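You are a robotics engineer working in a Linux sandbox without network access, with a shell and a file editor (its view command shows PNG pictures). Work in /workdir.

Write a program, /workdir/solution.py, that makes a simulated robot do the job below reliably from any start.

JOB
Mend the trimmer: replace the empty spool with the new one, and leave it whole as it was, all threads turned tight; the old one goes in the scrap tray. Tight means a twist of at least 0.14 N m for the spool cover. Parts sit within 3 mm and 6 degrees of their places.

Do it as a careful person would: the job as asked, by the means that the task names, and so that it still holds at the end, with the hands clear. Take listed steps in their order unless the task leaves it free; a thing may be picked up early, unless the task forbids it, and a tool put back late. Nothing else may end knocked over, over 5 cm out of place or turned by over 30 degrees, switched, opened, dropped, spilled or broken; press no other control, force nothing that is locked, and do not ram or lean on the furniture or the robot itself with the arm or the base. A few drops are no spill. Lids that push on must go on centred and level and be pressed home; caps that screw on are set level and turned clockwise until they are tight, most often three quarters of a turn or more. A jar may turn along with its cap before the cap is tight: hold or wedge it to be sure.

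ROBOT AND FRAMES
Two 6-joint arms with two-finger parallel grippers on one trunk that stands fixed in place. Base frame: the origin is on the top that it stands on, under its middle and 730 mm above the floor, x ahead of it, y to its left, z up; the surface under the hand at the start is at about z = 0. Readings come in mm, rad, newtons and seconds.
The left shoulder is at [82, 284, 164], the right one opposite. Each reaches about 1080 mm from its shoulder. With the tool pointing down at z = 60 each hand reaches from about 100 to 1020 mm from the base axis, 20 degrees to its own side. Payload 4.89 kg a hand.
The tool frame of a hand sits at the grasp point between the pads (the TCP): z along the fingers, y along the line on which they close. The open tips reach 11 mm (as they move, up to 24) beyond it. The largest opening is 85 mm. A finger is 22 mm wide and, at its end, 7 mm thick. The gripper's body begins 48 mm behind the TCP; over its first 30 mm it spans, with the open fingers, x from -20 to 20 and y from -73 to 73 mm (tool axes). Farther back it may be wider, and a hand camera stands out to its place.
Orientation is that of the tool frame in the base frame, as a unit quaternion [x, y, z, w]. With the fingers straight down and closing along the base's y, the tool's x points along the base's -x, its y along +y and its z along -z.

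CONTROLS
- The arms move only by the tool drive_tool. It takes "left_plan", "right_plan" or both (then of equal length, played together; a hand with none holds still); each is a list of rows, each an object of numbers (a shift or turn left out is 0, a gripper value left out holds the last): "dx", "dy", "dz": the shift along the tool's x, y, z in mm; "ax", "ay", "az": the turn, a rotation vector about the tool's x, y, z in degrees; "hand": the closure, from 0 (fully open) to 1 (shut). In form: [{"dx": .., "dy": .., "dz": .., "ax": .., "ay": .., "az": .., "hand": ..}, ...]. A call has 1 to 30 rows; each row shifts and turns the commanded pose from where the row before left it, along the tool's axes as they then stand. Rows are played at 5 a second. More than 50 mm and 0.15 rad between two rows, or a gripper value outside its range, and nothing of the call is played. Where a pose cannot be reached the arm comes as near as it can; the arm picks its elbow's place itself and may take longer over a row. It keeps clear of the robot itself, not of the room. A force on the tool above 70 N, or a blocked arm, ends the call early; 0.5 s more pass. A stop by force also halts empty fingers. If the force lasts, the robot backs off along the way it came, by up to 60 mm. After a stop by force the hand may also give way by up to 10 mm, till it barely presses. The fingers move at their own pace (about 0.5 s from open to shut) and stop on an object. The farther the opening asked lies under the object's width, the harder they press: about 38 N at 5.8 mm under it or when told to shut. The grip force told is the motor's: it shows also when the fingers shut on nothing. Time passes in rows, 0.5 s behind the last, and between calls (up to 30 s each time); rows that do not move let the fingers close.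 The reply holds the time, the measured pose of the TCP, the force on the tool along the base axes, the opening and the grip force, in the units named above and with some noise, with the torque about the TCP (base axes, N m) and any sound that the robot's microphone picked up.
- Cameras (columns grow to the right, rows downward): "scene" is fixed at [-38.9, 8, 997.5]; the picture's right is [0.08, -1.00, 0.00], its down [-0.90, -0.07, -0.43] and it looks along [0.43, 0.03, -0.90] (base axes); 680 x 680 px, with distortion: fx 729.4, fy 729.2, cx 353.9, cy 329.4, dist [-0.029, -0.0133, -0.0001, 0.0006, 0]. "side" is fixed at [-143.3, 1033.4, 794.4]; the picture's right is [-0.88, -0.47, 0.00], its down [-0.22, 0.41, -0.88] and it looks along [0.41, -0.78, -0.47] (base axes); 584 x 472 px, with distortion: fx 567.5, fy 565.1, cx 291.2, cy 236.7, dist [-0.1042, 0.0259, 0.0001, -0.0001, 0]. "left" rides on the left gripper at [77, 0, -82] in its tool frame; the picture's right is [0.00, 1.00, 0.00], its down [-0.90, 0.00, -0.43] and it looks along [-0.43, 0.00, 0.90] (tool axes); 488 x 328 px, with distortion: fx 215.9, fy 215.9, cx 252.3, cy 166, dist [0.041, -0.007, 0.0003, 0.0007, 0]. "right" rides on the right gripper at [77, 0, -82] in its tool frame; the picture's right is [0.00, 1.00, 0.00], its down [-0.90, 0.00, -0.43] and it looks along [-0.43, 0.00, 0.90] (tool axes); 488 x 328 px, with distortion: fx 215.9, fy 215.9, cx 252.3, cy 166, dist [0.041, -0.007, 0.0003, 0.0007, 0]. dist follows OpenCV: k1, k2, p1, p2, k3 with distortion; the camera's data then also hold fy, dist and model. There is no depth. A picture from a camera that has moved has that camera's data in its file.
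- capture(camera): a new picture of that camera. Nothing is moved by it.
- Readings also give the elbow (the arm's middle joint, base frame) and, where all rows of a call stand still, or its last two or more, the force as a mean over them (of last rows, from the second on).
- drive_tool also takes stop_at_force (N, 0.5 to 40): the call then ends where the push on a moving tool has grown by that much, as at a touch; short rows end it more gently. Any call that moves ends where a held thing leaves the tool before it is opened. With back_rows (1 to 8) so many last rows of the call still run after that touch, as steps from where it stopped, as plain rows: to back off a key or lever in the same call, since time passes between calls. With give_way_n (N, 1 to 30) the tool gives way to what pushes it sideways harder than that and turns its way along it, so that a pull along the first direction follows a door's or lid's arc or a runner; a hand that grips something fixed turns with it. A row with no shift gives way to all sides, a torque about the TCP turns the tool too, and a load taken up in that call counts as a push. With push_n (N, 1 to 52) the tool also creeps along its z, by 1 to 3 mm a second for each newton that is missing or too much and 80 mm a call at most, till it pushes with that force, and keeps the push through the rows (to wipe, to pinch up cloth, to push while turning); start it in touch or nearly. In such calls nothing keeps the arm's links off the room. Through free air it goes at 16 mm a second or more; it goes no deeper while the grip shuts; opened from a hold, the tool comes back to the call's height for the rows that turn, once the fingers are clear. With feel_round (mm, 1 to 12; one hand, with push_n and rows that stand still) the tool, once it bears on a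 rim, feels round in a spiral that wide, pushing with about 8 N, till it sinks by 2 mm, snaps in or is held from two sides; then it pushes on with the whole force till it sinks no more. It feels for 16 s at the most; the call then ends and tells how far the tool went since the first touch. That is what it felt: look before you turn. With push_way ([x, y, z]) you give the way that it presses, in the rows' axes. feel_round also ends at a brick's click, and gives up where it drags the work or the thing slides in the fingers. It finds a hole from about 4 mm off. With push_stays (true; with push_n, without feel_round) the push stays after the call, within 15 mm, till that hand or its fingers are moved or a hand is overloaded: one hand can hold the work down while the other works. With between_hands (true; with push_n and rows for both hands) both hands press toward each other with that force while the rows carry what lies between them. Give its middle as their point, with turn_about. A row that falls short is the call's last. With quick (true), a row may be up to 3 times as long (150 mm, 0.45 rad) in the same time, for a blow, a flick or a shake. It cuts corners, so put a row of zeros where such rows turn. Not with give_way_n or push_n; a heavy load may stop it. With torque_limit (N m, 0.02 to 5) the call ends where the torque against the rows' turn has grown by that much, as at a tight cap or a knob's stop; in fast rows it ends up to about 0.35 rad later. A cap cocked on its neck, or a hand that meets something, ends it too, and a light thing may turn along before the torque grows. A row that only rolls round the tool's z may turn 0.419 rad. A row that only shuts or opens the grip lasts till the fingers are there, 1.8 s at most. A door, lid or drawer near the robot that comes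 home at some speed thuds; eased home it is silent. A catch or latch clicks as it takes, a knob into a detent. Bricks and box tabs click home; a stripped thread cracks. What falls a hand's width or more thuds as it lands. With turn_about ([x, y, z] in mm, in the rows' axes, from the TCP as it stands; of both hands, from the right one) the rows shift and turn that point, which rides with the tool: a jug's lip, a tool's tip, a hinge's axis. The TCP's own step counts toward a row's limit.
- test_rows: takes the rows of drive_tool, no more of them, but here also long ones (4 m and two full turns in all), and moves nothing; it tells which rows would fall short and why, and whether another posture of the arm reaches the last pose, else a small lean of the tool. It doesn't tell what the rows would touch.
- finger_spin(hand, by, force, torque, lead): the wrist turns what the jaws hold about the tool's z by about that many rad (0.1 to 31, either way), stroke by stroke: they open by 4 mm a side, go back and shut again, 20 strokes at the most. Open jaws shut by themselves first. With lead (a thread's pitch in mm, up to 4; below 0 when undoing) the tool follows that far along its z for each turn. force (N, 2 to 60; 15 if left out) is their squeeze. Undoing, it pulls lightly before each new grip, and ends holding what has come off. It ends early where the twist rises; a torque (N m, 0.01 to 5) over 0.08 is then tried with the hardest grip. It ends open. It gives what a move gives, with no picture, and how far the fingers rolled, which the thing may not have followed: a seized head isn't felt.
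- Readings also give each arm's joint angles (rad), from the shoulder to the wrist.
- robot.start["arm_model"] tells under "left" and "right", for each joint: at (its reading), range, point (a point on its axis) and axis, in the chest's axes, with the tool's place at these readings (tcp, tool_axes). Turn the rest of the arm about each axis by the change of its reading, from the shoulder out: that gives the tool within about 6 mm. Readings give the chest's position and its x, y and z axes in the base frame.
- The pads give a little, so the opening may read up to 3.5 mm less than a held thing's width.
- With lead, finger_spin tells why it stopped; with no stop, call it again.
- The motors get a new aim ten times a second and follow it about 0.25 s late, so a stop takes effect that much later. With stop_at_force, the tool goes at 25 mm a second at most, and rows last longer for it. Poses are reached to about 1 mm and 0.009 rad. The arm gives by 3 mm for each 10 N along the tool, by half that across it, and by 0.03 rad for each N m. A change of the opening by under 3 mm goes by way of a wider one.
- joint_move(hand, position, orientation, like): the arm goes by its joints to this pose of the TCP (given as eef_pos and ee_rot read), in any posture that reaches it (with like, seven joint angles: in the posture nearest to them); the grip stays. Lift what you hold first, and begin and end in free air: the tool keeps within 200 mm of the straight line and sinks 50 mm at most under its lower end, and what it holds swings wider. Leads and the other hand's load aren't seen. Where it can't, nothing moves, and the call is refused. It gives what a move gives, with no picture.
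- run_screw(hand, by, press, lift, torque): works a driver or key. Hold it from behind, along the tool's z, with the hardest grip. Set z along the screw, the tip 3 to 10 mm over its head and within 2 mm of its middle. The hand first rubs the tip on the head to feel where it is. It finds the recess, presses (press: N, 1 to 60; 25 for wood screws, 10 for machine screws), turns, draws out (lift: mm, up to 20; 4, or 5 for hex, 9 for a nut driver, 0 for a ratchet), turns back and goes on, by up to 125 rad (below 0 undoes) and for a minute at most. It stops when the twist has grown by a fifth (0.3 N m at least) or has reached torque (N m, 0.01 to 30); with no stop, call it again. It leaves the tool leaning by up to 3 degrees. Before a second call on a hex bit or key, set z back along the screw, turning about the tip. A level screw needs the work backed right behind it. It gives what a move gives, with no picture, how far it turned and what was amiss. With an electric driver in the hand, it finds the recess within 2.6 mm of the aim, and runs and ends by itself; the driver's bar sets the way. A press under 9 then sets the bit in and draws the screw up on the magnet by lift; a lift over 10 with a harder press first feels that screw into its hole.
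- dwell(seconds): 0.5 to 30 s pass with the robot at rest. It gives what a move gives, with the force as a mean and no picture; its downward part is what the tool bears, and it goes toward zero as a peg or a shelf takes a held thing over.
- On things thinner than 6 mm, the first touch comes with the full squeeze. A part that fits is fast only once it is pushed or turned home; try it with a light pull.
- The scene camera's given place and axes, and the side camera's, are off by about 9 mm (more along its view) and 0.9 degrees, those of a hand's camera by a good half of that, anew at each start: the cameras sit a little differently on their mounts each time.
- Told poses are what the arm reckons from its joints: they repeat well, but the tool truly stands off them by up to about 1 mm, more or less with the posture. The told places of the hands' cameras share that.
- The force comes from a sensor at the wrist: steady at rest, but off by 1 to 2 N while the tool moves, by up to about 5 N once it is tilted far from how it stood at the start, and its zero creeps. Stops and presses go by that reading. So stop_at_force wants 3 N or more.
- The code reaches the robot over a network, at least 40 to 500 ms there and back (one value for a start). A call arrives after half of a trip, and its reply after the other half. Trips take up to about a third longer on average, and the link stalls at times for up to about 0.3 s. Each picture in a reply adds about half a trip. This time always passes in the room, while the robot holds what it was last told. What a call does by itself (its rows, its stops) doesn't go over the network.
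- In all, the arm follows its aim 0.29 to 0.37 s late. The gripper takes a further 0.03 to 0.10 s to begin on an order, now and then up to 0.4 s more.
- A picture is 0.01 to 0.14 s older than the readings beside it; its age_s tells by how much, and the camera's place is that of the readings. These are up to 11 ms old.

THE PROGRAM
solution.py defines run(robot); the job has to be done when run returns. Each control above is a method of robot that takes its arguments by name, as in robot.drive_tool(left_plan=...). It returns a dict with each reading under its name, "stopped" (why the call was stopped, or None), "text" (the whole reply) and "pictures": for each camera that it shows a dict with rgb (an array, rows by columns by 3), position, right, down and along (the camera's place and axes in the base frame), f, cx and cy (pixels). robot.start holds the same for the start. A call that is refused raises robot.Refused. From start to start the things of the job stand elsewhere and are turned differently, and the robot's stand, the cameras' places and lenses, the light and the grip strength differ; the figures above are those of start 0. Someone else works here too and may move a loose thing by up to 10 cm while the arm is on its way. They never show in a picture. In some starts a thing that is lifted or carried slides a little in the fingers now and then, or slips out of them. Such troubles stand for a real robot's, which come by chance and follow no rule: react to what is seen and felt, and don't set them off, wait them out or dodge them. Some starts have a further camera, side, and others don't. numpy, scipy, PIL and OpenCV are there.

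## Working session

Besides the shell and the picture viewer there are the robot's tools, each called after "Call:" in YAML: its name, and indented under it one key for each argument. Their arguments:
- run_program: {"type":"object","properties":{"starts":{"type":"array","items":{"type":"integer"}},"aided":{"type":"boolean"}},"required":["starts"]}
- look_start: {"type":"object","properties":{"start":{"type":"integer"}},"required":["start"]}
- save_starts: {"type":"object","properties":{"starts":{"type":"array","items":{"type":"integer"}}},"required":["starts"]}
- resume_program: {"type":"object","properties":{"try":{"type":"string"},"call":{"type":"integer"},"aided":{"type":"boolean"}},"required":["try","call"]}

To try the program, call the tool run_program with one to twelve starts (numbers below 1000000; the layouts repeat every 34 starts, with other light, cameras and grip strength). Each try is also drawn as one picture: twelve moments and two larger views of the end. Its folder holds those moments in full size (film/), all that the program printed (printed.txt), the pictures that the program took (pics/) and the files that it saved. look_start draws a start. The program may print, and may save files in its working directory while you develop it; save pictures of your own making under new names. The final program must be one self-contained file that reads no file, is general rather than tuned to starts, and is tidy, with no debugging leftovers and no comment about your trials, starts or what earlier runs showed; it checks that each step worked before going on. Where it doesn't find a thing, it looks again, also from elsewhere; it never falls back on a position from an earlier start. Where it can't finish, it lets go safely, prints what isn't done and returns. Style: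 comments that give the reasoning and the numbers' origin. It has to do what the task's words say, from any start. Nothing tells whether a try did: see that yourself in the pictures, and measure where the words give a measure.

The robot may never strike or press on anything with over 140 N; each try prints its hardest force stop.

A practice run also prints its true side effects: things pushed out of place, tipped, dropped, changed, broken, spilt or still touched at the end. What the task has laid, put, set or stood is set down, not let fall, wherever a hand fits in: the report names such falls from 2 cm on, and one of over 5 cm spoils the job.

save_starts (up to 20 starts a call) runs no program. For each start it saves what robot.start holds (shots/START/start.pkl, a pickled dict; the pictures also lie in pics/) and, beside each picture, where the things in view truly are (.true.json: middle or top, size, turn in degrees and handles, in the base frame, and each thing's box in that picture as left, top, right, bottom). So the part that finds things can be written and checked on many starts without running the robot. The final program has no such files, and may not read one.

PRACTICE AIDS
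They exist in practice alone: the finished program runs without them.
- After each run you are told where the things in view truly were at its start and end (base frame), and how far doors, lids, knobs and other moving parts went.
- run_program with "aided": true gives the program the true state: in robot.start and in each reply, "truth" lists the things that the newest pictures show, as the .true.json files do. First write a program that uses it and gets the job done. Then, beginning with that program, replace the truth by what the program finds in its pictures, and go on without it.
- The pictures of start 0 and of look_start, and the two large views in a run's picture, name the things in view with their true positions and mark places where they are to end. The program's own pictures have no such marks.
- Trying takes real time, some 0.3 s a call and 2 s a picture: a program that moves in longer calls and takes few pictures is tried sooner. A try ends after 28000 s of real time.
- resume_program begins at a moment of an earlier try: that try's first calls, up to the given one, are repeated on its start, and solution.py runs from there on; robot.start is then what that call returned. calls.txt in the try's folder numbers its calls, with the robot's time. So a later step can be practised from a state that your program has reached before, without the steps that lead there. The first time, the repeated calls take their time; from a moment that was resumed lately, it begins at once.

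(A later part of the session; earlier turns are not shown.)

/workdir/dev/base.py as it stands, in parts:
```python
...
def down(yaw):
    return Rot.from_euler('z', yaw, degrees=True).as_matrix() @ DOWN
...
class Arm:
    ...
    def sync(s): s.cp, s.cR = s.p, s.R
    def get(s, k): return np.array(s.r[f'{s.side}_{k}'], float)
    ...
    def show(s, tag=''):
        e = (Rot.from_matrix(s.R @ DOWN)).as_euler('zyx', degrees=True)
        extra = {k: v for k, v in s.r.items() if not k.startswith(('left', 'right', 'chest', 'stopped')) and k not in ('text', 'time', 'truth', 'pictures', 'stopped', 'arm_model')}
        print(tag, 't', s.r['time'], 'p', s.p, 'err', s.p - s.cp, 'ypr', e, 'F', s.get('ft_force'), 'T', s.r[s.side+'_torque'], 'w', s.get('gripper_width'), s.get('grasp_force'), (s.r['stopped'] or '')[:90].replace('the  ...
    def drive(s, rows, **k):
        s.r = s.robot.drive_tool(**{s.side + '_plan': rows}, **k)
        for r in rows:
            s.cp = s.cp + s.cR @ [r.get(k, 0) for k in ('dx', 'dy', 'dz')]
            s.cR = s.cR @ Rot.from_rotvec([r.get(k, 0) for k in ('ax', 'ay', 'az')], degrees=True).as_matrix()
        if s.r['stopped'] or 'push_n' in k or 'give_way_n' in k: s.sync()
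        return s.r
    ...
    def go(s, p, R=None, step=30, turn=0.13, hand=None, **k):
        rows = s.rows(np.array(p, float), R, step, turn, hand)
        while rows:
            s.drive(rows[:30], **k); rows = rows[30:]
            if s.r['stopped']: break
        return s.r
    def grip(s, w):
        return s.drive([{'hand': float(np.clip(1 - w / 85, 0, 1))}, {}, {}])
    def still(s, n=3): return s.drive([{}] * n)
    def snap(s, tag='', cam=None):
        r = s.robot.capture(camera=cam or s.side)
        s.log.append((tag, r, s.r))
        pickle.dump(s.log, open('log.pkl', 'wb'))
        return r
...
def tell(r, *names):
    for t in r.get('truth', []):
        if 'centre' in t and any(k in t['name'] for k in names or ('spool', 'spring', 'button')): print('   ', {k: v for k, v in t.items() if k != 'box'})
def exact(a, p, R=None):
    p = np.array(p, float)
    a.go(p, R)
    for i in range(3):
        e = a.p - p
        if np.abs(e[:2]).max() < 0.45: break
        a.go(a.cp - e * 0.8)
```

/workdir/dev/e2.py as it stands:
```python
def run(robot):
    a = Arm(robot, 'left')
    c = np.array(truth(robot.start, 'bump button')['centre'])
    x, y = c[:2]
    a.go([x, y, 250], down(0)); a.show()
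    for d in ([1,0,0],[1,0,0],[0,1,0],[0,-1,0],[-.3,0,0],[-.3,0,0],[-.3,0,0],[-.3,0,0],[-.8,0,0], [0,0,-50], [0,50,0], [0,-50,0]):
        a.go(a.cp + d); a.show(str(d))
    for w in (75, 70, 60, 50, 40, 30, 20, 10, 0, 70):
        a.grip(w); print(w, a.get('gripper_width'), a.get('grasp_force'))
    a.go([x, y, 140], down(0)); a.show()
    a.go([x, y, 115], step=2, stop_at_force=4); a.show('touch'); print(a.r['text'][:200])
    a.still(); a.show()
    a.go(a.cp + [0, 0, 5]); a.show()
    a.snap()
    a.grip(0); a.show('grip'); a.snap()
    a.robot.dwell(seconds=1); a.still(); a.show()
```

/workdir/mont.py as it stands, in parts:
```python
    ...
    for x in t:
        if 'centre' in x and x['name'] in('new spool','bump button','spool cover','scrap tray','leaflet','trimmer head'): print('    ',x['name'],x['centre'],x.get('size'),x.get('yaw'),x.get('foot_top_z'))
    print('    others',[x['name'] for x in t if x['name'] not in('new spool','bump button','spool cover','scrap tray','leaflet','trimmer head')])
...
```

```bash
cd /workdir; python3 - <<'E'
import json
for s in (1,2,4,5,17,21,24,25,33):
    for t in json.load(open(f'shots/{s}/pics/000_scene.true.json'))['things']:
        if t['name'] in('new spool',) or (s==1 and 'board' in t['name']): print(s,t)
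E
sed -i "s/        pickle.dump(s.log, open('log.pkl', 'wb'))/        pickle.dump((tag, r, {k: v for k, v in s.r.items() if k not in ('pictures', 'text')}), open('log.pkl', 'ab'))/" dev/base.py
cat > dev/e4.py <<'E'
class Lost(Exception): pass
def run(robot):
    a = Arm(robot, 'left'); b = Arm(robot, 'right')
    try: job(robot, a, b)
    except Lost as e:
        print('LOST', e)
        a.grip(85); a.go([a.cp[0], a.cp[1], 260]); a.go(a.cp, down(0)); tell(a.snap('lost')); tell(a.snap('lost', 'scene'))
def job(robot, a, b):
    b.go([420, -380, 420]); b.show('right')
    last = {}
    def see(name, tag):
        r = a.snap(tag)
        for t in r['truth']:
            if 'centre' in t:
                c = np.array(t['centre'])
                if t['name'] in last and np.linalg.norm(last[t['name']] - c) > 3 and t['name'] != held[0]: print('  moved', t['name'], last[t['name']], c, t['yaw'] if 'yaw' in t else '', t.get('tilt'), 'at', tag, r.get('time', a.r['time']))
                last[t['name']] = c
        t = [t for t in r['truth'] if t['name'] == name and 'centre' in t]
        if not t:
            t = [t for t in a.snap(tag + ' scene', 'scene')['truth'] if t['name'] == name and 'centre' in t]
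            print('  not in view', name, tag)
            if not t: raise Lost('unseen ' + name)
        return t[0]
    held = [None]
    for t in robot.start['truth']:
        if 'centre' in t: last[t['name']] = np.array(t['centre'])
    def mv(p, R=None, **k):
        a.go(p, R, **k)
        if a.r['stopped'] and 'stop_at_force' not in k:
            a.show('STOPPED')
            if held[0]:
                a.still(); a.show()
                if a.get('gripper_width') < 10: raise Lost(held[0])
    def up(z): mv([a.cp[0], a.cp[1], z])
    def inhand(name, tag):
        t = see(name, 'hand ' + name + ' ' + tag)
        off = a.R.T @ (np.array(t['centre']) - a.p)
        print('  in hand', name, tag, off, t['tilt'], t['foot_top_z'], a.get('gripper_width'), a.get('grasp_force'))
        if a.get('gripper_width') < 10: raise Lost(name)
        return np.array(t['centre']) - a.p
    GR = {'spool cover': (18, 72), 'bump button': (21, 60), 'coil spring': (16, 45), 'empty spool': (31, 55), 'new spool': (31, 55)}
    def pick(name, z):
        h, w = GR[name]
        c = last.get(name, last['bump button'])
        a.grip(w); mv([c[0], c[1], z], down(0)); t = see(name, 'far ' + name)
        for i in range(3):
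            c = np.array(t['centre'])
            mv([c[0], c[1], z]); mv([c[0], c[1], c[2] + h + 45]); t = see(name, 'near ' + name)
            if np.linalg.norm(np.array(t['centre']) - c) < 3: break
            up(z)
        c = np.array(t['centre']); ax = np.array([0, 0, 1.])
        R = down(0)
        if t['tilt'] > 3:
            print('  tilted', t)
            R = Rot.from_euler('y', -t['tilt'], degrees=True).as_matrix() @ R; ax = -R[:, 2]
            mv(c + ax * (h + 45), R); see(name, 'tilt ' + name)
        exact(a, c + ax * h); a.grip(0); a.show('grip ' + name); held[0] = name
        if a.get('gripper_width') < 10: raise Lost('missed ' + name)
        inhand(name, 'gripped')
        mv([a.cp[0], a.cp[1], z], step=15); inhand(name, 'lifted'); mv(a.cp, down(0))
    def put(name, xy, zfree, zseat, z):
        mv([xy[0], xy[1], z]); off = inhand(name, 'over')
        exact(a, np.r_[xy, zfree] - off); off = inhand(name, 'near')
        a.go(np.r_[xy, zseat - 6] - off, step=4, stop_at_force=5); a.show('put ' + name)
    def release(name, z):
        a.grip(GR[name][1]); held[0] = None; last.pop(name); up(a.cp[2] + 45); t = see(name, 'put ' + name); print('  put', t['centre'], t['tilt']); up(z)
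    c = last['bump button']; x, y = c[:2]
    mv([x - 40, y, 330], down(0)); see('bump button', 'survey')
    for yaw, z in ((0, 200), (-110, 200), (0, 260), (110, 200)):
        mv([x, y, z], down(yaw)); t = see('bump button', 'calib')
    x, y = t['centre'][:2]
    mv([x, y, 200], down(0)); a.grip(70); exact(a, [x, y, 124.5]); a.grip(0); held[0] = 'spool cover'
    a.r = robot.finger_spin(hand='left', by=-20, force=30, lead=-3); a.sync(); a.show('spin')
    inhand('spool cover', 'off'); mv([a.cp[0], a.cp[1], 200], step=15); inhand('spool cover', 'lifted'); mv(a.cp, down(0))
    P = {'spool cover': [410, y + 260], 'bump button': [410, y + 140], 'coil spring': [300, y + 170]}
    put('spool cover', P['spool cover'], 40, 28, 200); release('spool cover', 200)
    pick('bump button', 200); put('bump button', P['bump button'], 43, 31, 200); release('bump button', 200)
    last['coil spring'] = np.array([x, y, 127.]); last['empty spool'] = np.array([x, y, 93.])
    pick('coil spring', 200); put('coil spring', P['coil spring'], 35, 23, 200); release('coil spring', 200)
    t = last['scrap tray'] if 'scrap tray' in last else np.array([425, y - 275, 0])
    mv([t[0], t[1], 200]); t = see('scrap tray', 'tray')['centre']
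    pick('empty spool', 210); mv([t[0], t[1], 210]); t = see('scrap tray', 'tray')['centre']
    put('empty spool', t[:2], 80, 39, 210); release('empty spool', 200)
    mv([x, y, 200]); t = see('trimmer head', 'bare'); mv([x, y, 170]); t = see('trimmer head', 'bare'); up(200)
    x, y = t['centre'][0] - 35, t['centre'][1]
    for name, zf, zs in (('new spool', 165, 93), ('coil spring', 152, 127), ('bump button', 167, 129), ('spool cover', 174, 112)):
        pick(name, 215); put(name, [x, y], zf, zs, 215)
        if name != 'spool cover': release(name, 215)
    for k in range(4):
        a.grip(66); a.go(a.cp, down(0)); a.go(a.cp, down(100)); a.grip(0)
        a.drive([{'az': 8.0, 'dz': 3 / 45}] * 30, torque_limit=0.1); a.show('turn')
        if a.r['stopped']: break
    for i in range(16):
        a.drive([{'az': 2.0}] + [{}] * 3); print(a.r['left_torque'][2], end=' ')
        if a.r['left_torque'][2] > 0.38: break
    a.show('tight'); a.grip(75); held[0] = None; up(200); mv(a.cp, down(0)); tell(a.snap('end'), 'spool', 'button', 'head')
E
cat dev/base.py dev/e4.py > solution.py
```

```text
1 {'name': 'new spool', 'centre': [217.0, 49.0, 34.0], 'size': [85.0, 85.0, 46.0], 'yaw': 158.0, 'tilt': 16, 'foot_top_z': [-3.0, 71.0], 'box': [389, 379, 448, 436]}
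1 {'name': 'cream work board', 'centre': [365.0, 130.0, 6.0], 'size': [700.0, 280.0, 12.0], 'yaw': -90.0, 'tilt': 0, 'foot_top_z': [0.0, 12.0], 'box': [103, 205, 576, 472]}
2 {'name': 'new spool', 'centre': [206.0, 55.0, 31.0], 'size': [85.0, 85.0, 46.0], 'yaw': -141.0, 'tilt': 12, 'foot_top_z': [-4.0, 66.0], 'box': [326, 406, 385, 466]}
4 {'name': 'new spool', 'centre': [215.0, 32.0, 33.0], 'size': [85.0, 85.0, 46.0], 'yaw': 76.0, 'tilt': 15, 'foot_top_z': [-2.0, 69.0], 'box': [338, 421, 395, 479]}
5 {'name': 'new spool', 'centre': [203.0, 8.0, 31.0], 'size': [85.0, 85.0, 46.0], 'yaw': -131.0, 'tilt': 12, 'foot_top_z': [-3.0, 66.0], 'box': [362, 440, 437, 516]}
17 {'name': 'new spool', 'centre': [218.0, -17.0, 34.0], 'size': [85.0, 85.0, 46.0], 'yaw': 130.0, 'tilt': 16, 'foot_top_z': [-5.0, 73.0], 'box': [394, 411, 455, 472]}
21 {'name': 'new spool', 'centre': [197.0, -129.0, 30.0], 'size': [85.0, 85.0, 46.0], 'yaw': -44.0, 'tilt': 10, 'foot_top_z': [-3.0, 64.0], 'box': [332, 392, 390, 452]}
24 {'name': 'new spool', 'centre': [209.0, -57.0, 32.0], 'size': [85.0, 85.0, 46.0], 'yaw': -94.0, 'tilt': 13, 'foot_top_z': [-1.0, 64.0], 'box': [380, 408, 436, 464]}
25 {'name': 'new spool', 'centre': [231.0, -23.0, 35.0], 'size': [85.0, 85.0, 46.0], 'yaw': -18.0, 'tilt': 0, 'foot_top_z': [12.0, 58.0], 'box': [344, 375, 390, 421]}
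33 {'name': 'new spool', 'centre': [229.0, 85.0, 35.0], 'size': [85.0, 85.0, 46.0], 'yaw': 32.0, 'tilt': 0, 'foot_top_z': [12.0, 58.0], 'box': [310, 373, 364, 429]}
```

Call:
run_program:
  starts: [1,4,8]
  aided: true

```text
start 1: the program ran to its end; ended at 425 s after 236 calls; force stops 0; side effects: none; picture: runs/011_start1/film.png
truly, at the start (base frame, mm): new spool middle [217.0, 49.0, 34.0], turned 158.0 degrees; bump button middle [360.0, 130.0, 129.0], turned -90.0 degrees; spool cover middle [360.0, 130.0, 107.0], turned -90.0 degrees; scrap tray top [425.0, -145.0, 16.0], turned 90.0 degrees; scrap tray middle [425.0, -145.0, 27.0], turned -90.0 degrees; leaflet middle [629.0, 140.0, 133.0], turned -89.0 degrees; trimmer head middle [395.0, 130.0, 72.0], turned -90.0 degrees; grease tin middle [670.0, -290.0, 31.0], turned -90.0 degrees; cream work board middle [365.0, 130.0, 6.0], turned -90.0 degrees
truly, at the end (base frame, mm): new spool middle [360.0, 130.0, 93.0], turned 159.0 degrees; bump button middle [360.0, 130.0, 129.0], turned -90.0 degrees; spool cover middle [360.0, 130.0, 107.0], turned -92.0 degrees; empty spool middle [423.0, -147.0, 39.0], turned -90.0 degrees; scrap tray top [425.0, -145.0, 16.0], turned 90.0 degrees; trimmer head middle [395.0, 130.0, 72.0], turned -90.0 degrees; cream work board middle [365.0, 130.0, 6.0], turned -90.0 degrees; leaflet middle [629.0, 140.0, 133.0], turned -89.0 degrees; scrap tray middle [425.0, -145.0, 27.0], turned -90.0 degrees; blue t-shirt middle [333.0, -453.0, 48.0], its own corners (two of the hem, then the upper outer ends) [[427.0, -444.0, 8.0], [323.0, -472.0, 6.0], [414.0, -324.0, 16.0], [402.0, -512.0, 5.0]], the middle of its top edge [223.0, -420.0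, 9.0], 12% lying open; washing basket middle [325.0, -430.0, 43.0], turned -90.0 degrees; hand cleaner tin middle [660.0, -410.0, 50.0], turned -90.0 degrees
hand bump button gripped [-0.16  0.1  20.4 ] 0 [12.0, 50.0] 40.0 23.2
  in hand bump button lifted [-0.36  0.3  20.7 ] 0 [176.0, 214.0] 40.0 22.7
  in hand bump button over [ 0.1 -0.  21.1] 0 [175.0, 213.0] 40.0 22.9
  in hand bump button near [-0.2 -0.3 20. ] 0 [149.0, 187.0] 40.0 22.8
put bump button t 314.6 p [360.4 129.6 149.4] err [0. 0. 0.] ypr [-0.11 -0.11 -0.  ] F [ 0.1 -0.1  1. ] T [-0.01, -0.04, 0.02] w 40.0 23.1 stopped in row 12 (left hand): F; the  
  put [361.0, 130.0, 129.0] 0
grip spool cover t 335.1 p [408.6 390.3  45.7] err [-1.52  0.62  0.66] ypr [ 0.23 -0.11 -0.11] F [ 0.4 -0.2 -0.2] T [0.02, 0.03, 0.01] w 56.0 22.3  
  in hand spool cover gripped [-0.36 -0.27 17.7 ] 0 [12.0, 44.0] 56.0 22.3
  in hand spool cover lifted [-0.17  0.46 18.  ] 0 [182.0, 215.0] 56.0 22.6
  in hand spool cover over [-1.27  0.06 17.4 ] 0 [181.0, 214.0] 56.0 22.8
  in hand spool cover near [-0.17  0.46 17.5 ] 0 [157.0, 190.0] 56.0 22.4
put spool cover t 353.9 p [359.2 130.  129.2] err [0. 0. 0.] ypr [0.11 0.11 0.11] F [0.4 0.1 0.7] T [0.03, 0.01, 0.04] w 56.0 22.6 stopped in row 17 (left hand): F; the  
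turn t 369.6 p [359.7 130.1 127.4] err [0.5 0.1 0.2] ypr [-140.23    0.     -0.  ] F [ 2.9 -1.1  2.5] T [0.06, 0.01, 0.04] w 54.7 22.9  
turn t 388.8 p [359.6 129.9 124.8] err [ 0.4 -0.1 -0.4] ypr [-140.23    0.11   -0.04] F [0.  0.3 3.6] T [0.03, 0.03, 0.05] w 56.0 22.3  
turn t 403.9 p [359.5 129.9 123.4] err [0. 0. 0.] ypr [53.39  0.    0.26] F [0.1 0.3 0.3] T [-0.01, -0.02, -0.14] w 55.7 23.0 stopped in row 8 (left hand): the torque grew by the amount asked; the commanded pose is n 
0.2 0.19 0.23 0.21 0.26 0.28 0.26 0.42 tight t 418.3 p [359.5 129.9 123.2] err [ 0.   0.  -0.2] ypr [38.54 -0.1   0.4 ] F [-0.3 -0.4  0.4] T [0.04, -0.04, 0.42] w 55.7 22.5  
    {'name': 'new spool', 'centre': [360.0, 130.0, 93.0], 'size': [85.0, 85.0, 46.0], 'yaw': 159.0, 'tilt': 0, 'foot_top_z': [70.0, 116.0]}
    {'name': 'bump button', 'centre': [360.0, 130.0, 129.0], 'size': [48.0, 48.0, 38.0], 'yaw': -90.0, 'tilt': 0, 'foot_top_z': [110.0, 148.0]}
    {'name': 'spool cover', 'centre': [360.0, 130.0, 107.0], 'size': [103.0, 103.0, 32.0], 'yaw': -92.0, 'tilt': 0, 'foot_top_z': [91.0, 123.0]}
    {'name': 'empty spool', 'centre': [423.0, -147.0, 39.0], 'size': [85.0, 85.0, 46.0], 'yaw': -90.0, 'tilt': 0, 'foot_top_z': [16.0, 62.0]}
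    {'name': 'trimmer head', 'centre': [395.0, 130.0, 72.0], 'size': [120.0, 180.0, 120.0], 'yaw': -90.0, 'tilt': 0, 'foot_top_z': [12.0, 132.0]}

start 4: the program ran to its end; ended at 348 s after 233 calls; force stops 0; side effects: none; picture: runs/011_start4/film.png
truly, at the start (base frame, mm): new spool middle [215.0, 32.0, 33.0], turned 76.0 degrees; bump button middle [360.0, 180.0, 129.0], turned -90.0 degrees; spool cover middle [360.0, 180.0, 107.0], turned -90.0 degrees; scrap tray top [375.0, 21.0, 16.0], turned 15.0 degrees; leaflet middle [617.0, 187.0, 133.0], turned -90.0 degrees; scrap tray middle [375.0, 21.0, 27.0], turned -165.0 degrees; trimmer head middle [395.0, 180.0, 72.0], turned -90.0 degrees
truly, at the end (base frame, mm): new spool middle [359.0, 180.0, 93.0], turned 75.0 degrees; bump button middle [359.0, 180.0, 129.0], turned -90.0 degrees; spool cover middle [359.0, 180.0, 107.0], turned -91.0 degrees; empty spool middle [375.0, 20.0, 39.0], turned -90.0 degrees; scrap tray top [375.0, 21.0, 16.0], turned 15.0 degrees; trimmer head middle [394.0, 180.0, 72.0], turned -90.0 degrees; cream work board middle [365.0, 180.0, 6.0], turned -90.0 degrees; scrap tray middle [375.0, 21.0, 27.0], turned -165.0 degrees; leaflet middle [617.0, 187.0, 133.0], turned -90.0 degrees; blue t-shirt middle [333.0, -403.0, 48.0], its own corners (two of the hem, then the upper outer ends) [[427.0, -394.0, 8.0], [323.0, -422.0, 6.0], [414.0, -274.0, 16.0], [402.0, -462.0, 5.0]], the middle of its top edge [223.0, -370.0, 9.0], 12% lying open; washing basket middle [325.0, -380.0, 43.0], turned -90.0 degrees; hand cleaner tin middle [660.0, -360.0, 50.0], turned -90.0 degrees
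 bump button gripped [ 0.14  0.04 20.2 ] 0 [12.0, 50.0] 40.0 36.4
  in hand bump button lifted [ 0.64 -0.05 20.61] 0 [175.0, 213.0] 40.0 36.5
  in hand bump button over [ 0.84  0.05 19.81] 0 [176.0, 214.0] 40.0 36.8
  in hand bump button near [ 0.44 -0.46 19.81] 0 [147.0, 185.0] 40.0 37.2
put bump button t 258.1 p [359.6 180.5 149.3] err [0. 0. 0.] ypr [ 0.34  0.46 -0.12] F [ 0.2 -0.3  0.9] T [0.03, -0.02, 0.02] w 40.0 36.3 stopped in row 11 (left hand): F; the  
  put [359.0, 180.0, 129.0] 0
grip spool cover t 271.4 p [410.3 439.9  46. ] err [ 0.3 -0.1  0. ] ypr [-0.34 -0.23 -0.12] F [0.  0.  0.6] T [0.01, -0.02, 0.02] w 56.0 36.7  
  in hand spool cover gripped [ 0.37  0.13 18.  ] 0 [12.0, 44.0] 56.0 36.7
  in hand spool cover lifted [ 0.07 -0.06 18.  ] 0 [181.0, 213.0] 56.0 36.4
  in hand spool cover over [ 0.57 -0.57 17.6 ] 0 [181.0, 213.0] 56.0 36.5
  in hand spool cover near [ 0.97 -0.27 17.4 ] 0 [157.0, 190.0] 56.0 36.4
put spool cover t 285.5 p [360.  180.4 129.5] err [0. 0. 0.] ypr [-0.34 -0.23 -0.  ] F [0.4 0.  1. ] T [0.04, 0.03, 0.04] w 56.0 36.4 stopped in row 17 (left hand): F; the  
turn t 299.7 p [359.8 180.6 127.6] err [-0.2  0.2  0.1] ypr [-139.76   -0.11    0.04] F [-0.5  0.   3.6] T [0.03, 0.05, 0.05] w 55.1 36.6  
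turn t 317.6 p [359.4 180.4 124.5] err [-0.6  0.  -1. ] ypr [-139.87    0.04    0.11] F [-0.3  0.7  3.4] T [-0.05, 0.05, 0.04] w 56.0 36.6  
turn t 330.8 p [359.5 180.5 123.7] err [0. 0. 0.] ypr [53.49  0.   -0.  ] F [0.7 0.3 0.5] T [-0.03, 0.04, -0.16] w 55.7 36.8 stopped in row 8 (left hand): the torque grew by the amount asked; the commanded pose is n 
0.18 0.19 0.24 0.23 0.25 0.26 0.26 0.57 tight t 343.0 p [359.6 180.5 123.6] err [ 0.1  0.  -0.1] ypr [38.79  0.   -0.  ] F [0.3 0.  0.3] T [-0.06, 0.05, 0.57] w 55.7 36.3  
    {'name': 'new spool', 'centre': [359.0, 180.0, 93.0], 'size': [85.0, 85.0, 46.0], 'yaw': 75.0, 'tilt': 0, 'foot_top_z': [70.0, 116.0]}
    {'name': 'bump button', 'centre': [359.0, 180.0, 129.0], 'size': [48.0, 48.0, 38.0], 'yaw': -90.0, 'tilt': 0, 'foot_top_z': [110.0, 148.0]}
    {'name': 'spool cover', 'centre': [359.0, 180.0, 107.0], 'size': [103.0, 103.0, 32.0], 'yaw': -91.0, 'tilt': 0, 'foot_top_z': [91.0, 123.0]}
    {'name': 'empty spool', 'centre': [375.0, 20.0, 39.0], 'size': [85.0, 85.0, 46.0], 'yaw': -90.0, 'tilt': 0, 'foot_top_z': [16.0, 62.0]}
    {'name': 'trimmer head', 'centre': [394.0, 180.0, 72.0], 'size': [120.0, 180.0, 120.0], 'yaw': -90.0, 'tilt': 0, 'foot_top_z': [12.0, 132.0]}

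start 8: the program ran to its end; ended at 351 s after 225 calls; force stops 0; side effects: none; picture: runs/011_start8/film.png
truly, at the start (base frame, mm): new spool middle [363.0, 0.0, 35.0], turned -63.0 degrees; bump button middle [360.0, 130.0, 129.0], turned -90.0 degrees; spool cover middle [360.0, 130.0, 107.0], turned -90.0 degrees; scrap tray top [425.0, -145.0, 16.0], turned 90.0 degrees; leaflet middle [619.0, 102.0, 133.0], turned -91.0 degrees; scrap tray middle [425.0, -145.0, 27.0], turned -90.0 degrees; grease tin middle [670.0, -290.0, 31.0], turned -90.0 degrees; hand cleaner tin middle [660.0, -410.0, 50.0], turned -90.0 degrees; trimmer head middle [395.0, 130.0, 72.0], turned -90.0 degrees; blue t-shirt middle [333.0, -453.0, 48.0], its own corners (two of the hem, then the upper outer ends) [[427.0, -444.0, 8.0], [323.0, -472.0, 6.0], [414.0, -324.0, 16.0], [402.0, -512.0, 5.0]], the middle of its top edge [223.0, -420.0, 9.0], 12% lying open; washing basket middle [325.0, -430.0, 43.0], turned -90.0 degrees
truly, at the end (base frame, mm): new spool middle [360.0, 130.0, 93.0], turned -64.0 degrees; bump button middle [359.0, 130.0, 129.0], turned -90.0 degrees; spool cover middle [359.0, 131.0, 107.0], turned -91.0 degrees; empty spool middle [424.0, -145.0, 39.0], turned -90.0 degrees; scrap tray top [425.0, -145.0, 16.0], turned 90.0 degrees; trimmer head middle [394.0, 130.0, 72.0], turned -90.0 degrees; cream work board middle [365.0, 130.0, 6.0], turned -90.0 degrees; leaflet middle [619.0, 102.0, 133.0], turned -91.0 degrees; scrap tray middle [425.0, -145.0, 27.0], turned -90.0 degrees; blue t-shirt middle [333.0, -453.0, 48.0], its own corners (two of the hem, then the upper outer ends) [[427.0, -444.0, 8.0], [323.0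, -472.0, 6.0], [414.0, -324.0, 16.0], [402.0, -512.0, 5.0]], the middle of its top edge [223.0, -420.0, 9.0], 12% lying open; washing basket middle [325.0, -430.0, 43.0], turned -90.0 degrees; hand cleaner tin middle [660.0, -410.0, 50.0], turned -90.0 degrees
46  0.34 21.5 ] 0 [12.0, 50.0] 40.0 35.3
  in hand bump button lifted [ 0.14  0.4  21.5 ] 0 [174.0, 212.0] 40.0 34.9
  in hand bump button over [ 0.24  0.3  21.9 ] 0 [174.0, 212.0] 40.0 34.8
  in hand bump button near [-0.46  0.44 21.6 ] 0 [148.0, 186.0] 40.0 34.5
put bump button t 258.8 p [359.4 129.4 150.3] err [0. 0. 0.] ypr [ 0.11 -0.11 -0.11] F [-1.1  1.2  1.6] T [-0.18, -0.17, 0.01] w 40.0 34.8 stopped in row 12 (left hand): F; the  
  put [360.0, 130.0, 129.0] 0
grip spool cover t 272.5 p [410.  389.   46.4] err [0.  0.  0.4] ypr [-0.    0.23  0.11] F [-0.8  1.6  1. ] T [-0.21, -0.09, 0.0] w 55.9 34.7  
  in hand spool cover gripped [-0.07 -0.04 18.4 ] 0 [12.0, 44.0] 55.9 34.7
  in hand spool cover lifted [-0.28  0.56 18.8 ] 0 [181.0, 213.0] 55.9 34.9
  in hand spool cover over [ 0.09  0.46 18.1 ] 0 [181.0, 213.0] 55.9 34.8
  in hand spool cover near [-0.27 -0.44 18.4 ] 0 [158.0, 190.0] 55.9 34.8
put spool cover t 284.9 p [359.8 130.1 129.9] err [0. 0. 0.] ypr [-0.    0.23  0.11] F [-0.1  0.6  0.7] T [-0.11, -0.04, -0.01] w 55.9 34.9 stopped in row 17 (left hand): F; the  
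turn t 299.4 p [359.2 129.8 128.2] err [-0.6 -0.3  0.3] ypr [-140.01    0.14   -0.29] F [-2.  -1.8  2.8] T [-0.33, -0.06, 0.03] w 55.2 34.2  
turn t 318.1 p [359.3 130.1 125.1] err [-0.5  0.  -0.8] ypr [-140.12    0.18   -0.19] F [-1.8 -2.6  3.6] T [-0.07, -0.09, 0.03] w 55.9 34.9  
turn t 331.9 p [359.8 130.7 123.5] err [0. 0. 0.] ypr [54.67 -0.05  0.15] F [-0.5  1.3  0.5] T [-0.16, -0.09, -0.15] w 55.6 34.5 stopped in row 8 (left hand): the torque grew by the amount asked; the commanded pose is n 
0.16 0.17 0.2 0.21 0.24 0.24 0.24 0.24 0.52 tight t 346.1 p [359.9 130.6 123.2] err [ 0.1 -0.1 -0.3] ypr [38.03 -0.18  0.18] F [-1.   1.3  0.7] T [-0.22, -0.11, 0.52] w 55.6 34.3  
    {'name': 'new spool', 'centre': [360.0, 130.0, 93.0], 'size': [85.0, 85.0, 46.0], 'yaw': -64.0, 'tilt': 0, 'foot_top_z': [70.0, 116.0]}
    {'name': 'bump button', 'centre': [359.0, 130.0, 129.0], 'size': [48.0, 48.0, 38.0], 'yaw': -90.0, 'tilt': 0, 'foot_top_z': [110.0, 148.0]}
    {'name': 'spool cover', 'centre': [359.0, 131.0, 107.0], 'size': [103.0, 103.0, 32.0], 'yaw': -91.0, 'tilt': 0, 'foot_top_z': [91.0, 123.0]}
    {'name': 'empty spool', 'centre': [424.0, -145.0, 39.0], 'size': [85.0, 85.0, 46.0], 'yaw': -90.0, 'tilt': 0, 'foot_top_z': [16.0, 62.0]}
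    {'name': 'trimmer head', 'centre': [394.0, 130.0, 72.0], 'size': [120.0, 180.0, 120.0], 'yaw': -90.0, 'tilt': 0, 'foot_top_z': [12.0, 132.0]}
```

```bash
cd /workdir; grep -h "moved\|LOST\|STOPPED\|not in view" runs/011_*/printed.txt | cut -c1-200; cat > dev/quiet.py <<'E'
import builtins
def print(*a, **k):
    with open('out.txt', 'a') as f: builtins.print(*a, file=f, **k)
E
cat dev/quiet.py dev/base.py dev/e4.py > solution.py
```

```text
(no output)
```

Call:
run_program:
  starts: [2,3,5,6,7,9,10,11]
  aided: true

```text
start 2: the program ran to its end; ended at 377 s after 245 calls; force stops 0; side effects: none; picture: runs/012_start2/film.png
truly, at the start (base frame, mm): new spool middle [206.0, 55.0, 31.0], turned -141.0 degrees; bump button middle [360.0, 130.0, 129.0], turned -90.0 degrees; spool cover middle [360.0, 130.0, 107.0], turned -90.0 degrees; scrap tray top [425.0, -145.0, 16.0], turned 90.0 degrees; scrap tray middle [425.0, -145.0, 27.0], turned -90.0 degrees; grease tin middle [670.0, -290.0, 31.0], turned -90.0 degrees; leaflet middle [622.0, 129.0, 133.0], turned -90.0 degrees; hand cleaner tin middle [660.0, -410.0, 50.0], turned -90.0 degrees; trimmer head middle [395.0, 130.0, 72.0], turned -90.0 degrees; cream work board middle [365.0, 130.0, 6.0], turned -90.0 degrees
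truly, at the end (base frame, mm): new spool middle [360.0, 131.0, 93.0], turned -149.0 degrees; bump button middle [360.0, 131.0, 129.0], turned -90.0 degrees; spool cover middle [360.0, 130.0, 107.0], turned -91.0 degrees; empty spool middle [426.0, -144.0, 39.0], turned -90.0 degrees; scrap tray top [425.0, -145.0, 16.0], turned 90.0 degrees; trimmer head middle [395.0, 130.0, 72.0], turned -90.0 degrees; cream work board middle [365.0, 130.0, 6.0], turned -90.0 degrees; leaflet middle [622.0, 129.0, 133.0], turned -90.0 degrees; scrap tray middle [425.0, -145.0, 27.0], turned -90.0 degrees; blue t-shirt middle [333.0, -453.0, 48.0], its own corners (two of the hem, then the upper outer ends) [[427.0, -444.0, 8.0], [323.0, -472.0, 6.0], [414.0, -324.0, 16.0], [402.0, -512.0, 5.0]], the middle of its top edge [223.0, -420.0, 9.0], 12% lying open; washing basket middle [325.0, -430.0, 43.0], turned -90.0 degrees; hand cleaner tin middle [660.0, -410.0, 50.0], turned -90.0 degrees

start 3: the program ran to its end; ended at 392 s after 247 calls; force stops 0; side effects: none; picture: runs/012_start3/film.png
truly, at the start (base frame, mm): new spool middle [253.0, -25.0, 35.0], turned -7.0 degrees; bump button middle [360.0, 180.0, 129.0], turned -90.0 degrees; spool cover middle [360.0, 180.0, 107.0], turned -90.0 degrees; scrap tray top [425.0, -95.0, 16.0], turned 90.0 degrees; scrap tray middle [425.0, -95.0, 27.0], turned -90.0 degrees; leaflet middle [622.0, 193.0, 133.0], turned -88.0 degrees; grease tin middle [670.0, -240.0, 31.0], turned -90.0 degrees; trimmer head middle [395.0, 180.0, 72.0], turned -90.0 degrees
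truly, at the end (base frame, mm): new spool middle [359.0, 180.0, 93.0], turned -5.0 degrees; bump button middle [359.0, 179.0, 129.0], turned -91.0 degrees; spool cover middle [359.0, 180.0, 107.0], turned -92.0 degrees; empty spool middle [423.0, -95.0, 39.0], turned -90.0 degrees; scrap tray top [425.0, -95.0, 16.0], turned 90.0 degrees; trimmer head middle [394.0, 180.0, 72.0], turned -90.0 degrees; cream work board middle [365.0, 180.0, 6.0], turned -90.0 degrees; leaflet middle [622.0, 193.0, 133.0], turned -88.0 degrees; scrap tray middle [425.0, -95.0, 27.0], turned -90.0 degrees; blue t-shirt middle [333.0, -403.0, 48.0], its own corners (two of the hem, then the upper outer ends) [[427.0, -394.0, 8.0], [323.0, -422.0, 6.0], [414.0, -274.0, 16.0], [402.0, -462.0, 5.0]], the middle of its top edge [223.0, -370.0, 9.0], 12% lying open; washing basket middle [325.0, -380.0, 43.0], turned -90.0 degrees; hand cleaner tin middle [660.0, -360.0, 50.0], turned -90.0 degrees

start 5: the program ran to its end; ended at 384 s after 230 calls; force stops 0; side effects: none; picture: runs/012_start5/film.png
truly, at the start (base frame, mm): new spool middle [203.0, 8.0, 31.0], turned -131.0 degrees; bump button middle [360.0, 180.0, 129.0], turned -90.0 degrees; spool cover middle [360.0, 180.0, 107.0], turned -90.0 degrees; scrap tray top [425.0, -95.0, 16.0], turned 90.0 degrees; leaflet middle [625.0, 220.0, 133.0], turned -90.0 degrees; trimmer head middle [395.0, 180.0, 72.0], turned -90.0 degrees; scrap tray middle [425.0, -95.0, 27.0], turned -90.0 degrees; cream work board middle [365.0, 180.0, 6.0], turned -90.0 degrees; grease tin middle [670.0, -240.0, 31.0], turned -90.0 degrees
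truly, at the end (base frame, mm): new spool middle [360.0, 180.0, 93.0], turned -132.0 degrees; bump button middle [360.0, 181.0, 129.0], turned -102.0 degrees; spool cover middle [359.0, 181.0, 107.0], turned -121.0 degrees; empty spool middle [423.0, -95.0, 39.0], turned -90.0 degrees; scrap tray top [425.0, -95.0, 16.0], turned 90.0 degrees; trimmer head middle [394.0, 180.0, 72.0], turned -90.0 degrees; cream work board middle [365.0, 180.0, 6.0], turned -90.0 degrees; leaflet middle [625.0, 220.0, 133.0], turned -90.0 degrees; scrap tray middle [425.0, -95.0, 27.0], turned -90.0 degrees; blue t-shirt middle [333.0, -403.0, 48.0], its own corners (two of the hem, then the upper outer ends) [[427.0, -394.0, 8.0], [323.0, -422.0, 6.0], [414.0, -274.0, 16.0], [402.0, -462.0, 5.0]], the middle of its top edge [223.0, -370.0, 9.0], 12% lying open; washing basket middle [325.0, -380.0, 43.0], turned -90.0 degrees; hand cleaner tin middle [660.0, -360.0, 50.0], turned -90.0 degrees

start 6: the program ran to its end; ended at 289 s after 198 calls; force stops 0; side effects: none; picture: runs/012_start6/film.png
truly, at the start (base frame, mm): new spool middle [210.0, 58.0, 32.0], turned -162.0 degrees; bump button middle [360.0, 130.0, 129.0], turned -90.0 degrees; spool cover middle [360.0, 130.0, 107.0], turned -90.0 degrees; scrap tray top [251.0, -88.0, 16.0], turned 88.0 degrees; leaflet middle [623.0, 43.0, 133.0], turned -91.0 degrees; grease tin middle [670.0, -290.0, 31.0], turned -90.0 degrees; trimmer head middle [395.0, 130.0, 72.0], turned -90.0 degrees
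truly, at the end (base frame, mm): new spool middle [360.0, 130.0, 93.0], turned -163.0 degrees; bump button middle [361.0, 130.0, 129.0], turned -90.0 degrees; spool cover middle [408.0, 389.0, 28.0], turned 79.0 degrees; empty spool middle [250.0, -87.0, 39.0], turned -90.0 degrees; scrap tray top [251.0, -88.0, 16.0], turned 88.0 degrees; trimmer head middle [395.0, 130.0, 72.0], turned -90.0 degrees; cream work board middle [365.0, 130.0, 6.0], turned -90.0 degrees; blue t-shirt middle [333.0, -453.0, 48.0], its own corners (two of the hem, then the upper outer ends) [[427.0, -444.0, 8.0], [323.0, -472.0, 6.0], [414.0, -324.0, 16.0], [402.0, -512.0, 5.0]], the middle of its top edge [223.0, -420.0, 9.0], 12% lying open; washing basket middle [325.0, -430.0, 43.0], turned -90.0 degrees; leaflet middle [623.0, 43.0, 133.0], turned -91.0 degrees; hand cleaner tin middle [660.0, -410.0, 50.0], turned -90.0 degrees

start 7: the program ran to its end; ended at 358 s after 230 calls; force stops 0; side effects: none; picture: runs/012_start7/film.png
truly, at the start (base frame, mm): new spool middle [264.0, -17.0, 35.0], turned 142.0 degrees; bump button middle [360.0, 130.0, 129.0], turned -90.0 degrees; spool cover middle [360.0, 130.0, 107.0], turned -90.0 degrees; scrap tray top [425.0, -145.0, 16.0], turned 90.0 degrees; leaflet middle [619.0, 155.0, 133.0], turned -90.0 degrees; scrap tray middle [425.0, -145.0, 27.0], turned -90.0 degrees; trimmer head middle [395.0, 130.0, 72.0], turned -90.0 degrees; cream work board middle [365.0, 130.0, 6.0], turned -90.0 degrees
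truly, at the end (base frame, mm): new spool middle [359.0, 130.0, 93.0], turned 143.0 degrees; bump button middle [360.0, 131.0, 129.0], turned -90.0 degrees; spool cover middle [360.0, 130.0, 107.0], turned -102.0 degrees; empty spool middle [424.0, -145.0, 39.0], turned -90.0 degrees; scrap tray top [425.0, -145.0, 16.0], turned 90.0 degrees; trimmer head middle [395.0, 130.0, 72.0], turned -90.0 degrees; cream work board middle [365.0, 130.0, 6.0], turned -90.0 degrees; leaflet middle [619.0, 155.0, 133.0], turned -90.0 degrees; scrap tray middle [425.0, -145.0, 27.0], turned -90.0 degrees; blue t-shirt middle [333.0, -453.0, 48.0], its own corners (two of the hem, then the upper outer ends) [[427.0, -444.0, 8.0], [323.0, -472.0, 6.0], [414.0, -324.0, 16.0], [402.0, -512.0, 5.0]], the middle of its top edge [223.0, -420.0, 9.0], 12% lying open; washing basket middle [325.0, -430.0, 43.0], turned -90.0 degrees; hand cleaner tin middle [660.0, -410.0, 50.0], turned -90.0 degrees

start 9: the program ran to its end; ended at 405 s after 232 calls; force stops 0; side effects: none; picture: runs/012_start9/film.png
truly, at the start (base frame, mm): new spool middle [262.0, 32.0, 35.0], turned -17.0 degrees; bump button middle [360.0, 180.0, 129.0], turned -90.0 degrees; spool cover middle [360.0, 180.0, 107.0], turned -90.0 degrees; scrap tray top [425.0, -95.0, 16.0], turned 90.0 degrees; scrap tray middle [425.0, -95.0, 27.0], turned -90.0 degrees; leaflet middle [621.0, 173.0, 133.0], turned -90.0 degrees; trimmer head middle [395.0, 180.0, 72.0], turned -90.0 degrees
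truly, at the end (base frame, mm): new spool middle [358.0, 181.0, 93.0], turned -17.0 degrees; bump button middle [358.0, 180.0, 129.0], turned -90.0 degrees; spool cover middle [359.0, 181.0, 107.0], turned -93.0 degrees; empty spool middle [425.0, -95.0, 39.0], turned -90.0 degrees; scrap tray top [425.0, -95.0, 16.0], turned 90.0 degrees; trimmer head middle [394.0, 180.0, 72.0], turned -90.0 degrees; cream work board middle [365.0, 180.0, 6.0], turned -90.0 degrees; leaflet middle [621.0, 173.0, 133.0], turned -90.0 degrees; scrap tray middle [425.0, -95.0, 27.0], turned -90.0 degrees; blue t-shirt middle [333.0, -402.0, 48.0], its own corners (two of the hem, then the upper outer ends) [[427.0, -394.0, 8.0], [323.0, -421.0, 6.0], [414.0, -273.0, 16.0], [402.0, -462.0, 5.0]], the middle of its top edge [223.0, -370.0, 9.0], 12% lying open; washing basket middle [325.0, -380.0, 43.0], turned -90.0 degrees; hand cleaner tin middle [660.0, -360.0, 50.0], turned -90.0 degrees

start 10: the program ran to its end; ended at 369 s after 230 calls; force stops 0; side effects: none; picture: runs/012_start10/film.png
truly, at the start (base frame, mm): new spool middle [274.0, -42.0, 35.0], turned -4.0 degrees; bump button middle [360.0, 130.0, 129.0], turned -90.0 degrees; spool cover middle [360.0, 130.0, 107.0], turned -90.0 degrees; scrap tray top [425.0, -145.0, 16.0], turned 90.0 degrees; scrap tray middle [425.0, -145.0, 27.0], turned -90.0 degrees; leaflet middle [625.0, 103.0, 133.0], turned -89.0 degrees; grease tin middle [670.0, -290.0, 31.0], turned -90.0 degrees; hand cleaner tin middle [660.0, -410.0, 50.0], turned -90.0 degrees; trimmer head middle [395.0, 130.0, 72.0], turned -90.0 degrees
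truly, at the end (base frame, mm): new spool middle [361.0, 130.0, 93.0], turned -3.0 degrees; bump button middle [360.0, 129.0, 129.0], turned -90.0 degrees; spool cover middle [360.0, 130.0, 107.0], turned -92.0 degrees; empty spool middle [426.0, -145.0, 39.0], turned -90.0 degrees; scrap tray top [425.0, -145.0, 16.0], turned 90.0 degrees; trimmer head middle [395.0, 130.0, 72.0], turned -90.0 degrees; cream work board middle [365.0, 130.0, 6.0], turned -90.0 degrees; leaflet middle [625.0, 103.0, 133.0], turned -89.0 degrees; scrap tray middle [425.0, -145.0, 27.0], turned -90.0 degrees; blue t-shirt middle [333.0, -453.0, 48.0], its own corners (two of the hem, then the upper outer ends) [[427.0, -444.0, 8.0], [323.0, -472.0, 6.0], [414.0, -324.0, 16.0], [402.0, -512.0, 5.0]], the middle of its top edge [223.0, -420.0, 9.0], 12% lying open; washing basket middle [325.0, -430.0, 43.0], turned -90.0 degrees; hand cleaner tin middle [660.0, -410.0, 50.0], turned -90.0 degrees

start 11: the program ran to its end; ended at 434 s after 235 calls; force stops 0; side effects: none; picture: runs/012_start11/film.png
truly, at the start (base frame, mm): new spool middle [208.0, -81.0, 32.0], turned -62.0 degrees; bump button middle [360.0, 80.0, 129.0], turned -90.0 degrees; spool cover middle [360.0, 80.0, 107.0], turned -90.0 degrees; scrap tray top [425.0, -195.0, 16.0], turned 90.0 degrees; scrap tray middle [425.0, -195.0, 27.0], turned -90.0 degrees; grease tin middle [670.0, -340.0, 31.0], turned -90.0 degrees; leaflet middle [626.0, 80.0, 133.0], turned -90.0 degrees; hand cleaner tin middle [660.0, -460.0, 50.0], turned -90.0 degrees; blue t-shirt middle [333.0, -503.0, 48.0], its own corners (two of the hem, then the upper outer ends) [[427.0, -494.0, 8.0], [323.0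, -522.0, 6.0], [414.0, -374.0, 16.0], [402.0, -562.0, 5.0]], the middle of its top edge [223.0, -470.0, 9.0], 12% lying open; washing basket middle [325.0, -480.0, 43.0], turned -90.0 degrees; trimmer head middle [395.0, 80.0, 72.0], turned -90.0 degrees
truly, at the end (base frame, mm): new spool middle [360.0, 80.0, 93.0], turned -62.0 degrees; bump button middle [360.0, 79.0, 129.0], turned -90.0 degrees; spool cover middle [360.0, 80.0, 107.0], turned -92.0 degrees; empty spool middle [425.0, -196.0, 39.0], turned -90.0 degrees; scrap tray top [425.0, -195.0, 16.0], turned 90.0 degrees; trimmer head middle [395.0, 80.0, 72.0], turned -90.0 degrees; cream work board middle [365.0, 80.0, 6.0], turned -90.0 degrees; leaflet middle [626.0, 80.0, 133.0], turned -90.0 degrees; scrap tray middle [425.0, -195.0, 27.0], turned -90.0 degrees; blue t-shirt middle [333.0, -503.0, 48.0], its own corners (two of the hem, then the upper outer ends) [[427.0, -494.0, 8.0], [323.0, -522.0, 6.0], [414.0, -374.0, 16.0], [402.0, -562.0, 5.0]], the middle of its top edge [223.0, -470.0, 9.0], 12% lying open; washing basket middle [325.0, -480.0, 43.0], turned -90.0 degrees; hand cleaner tin middle [660.0, -460.0, 50.0], turned -90.0 degrees
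```

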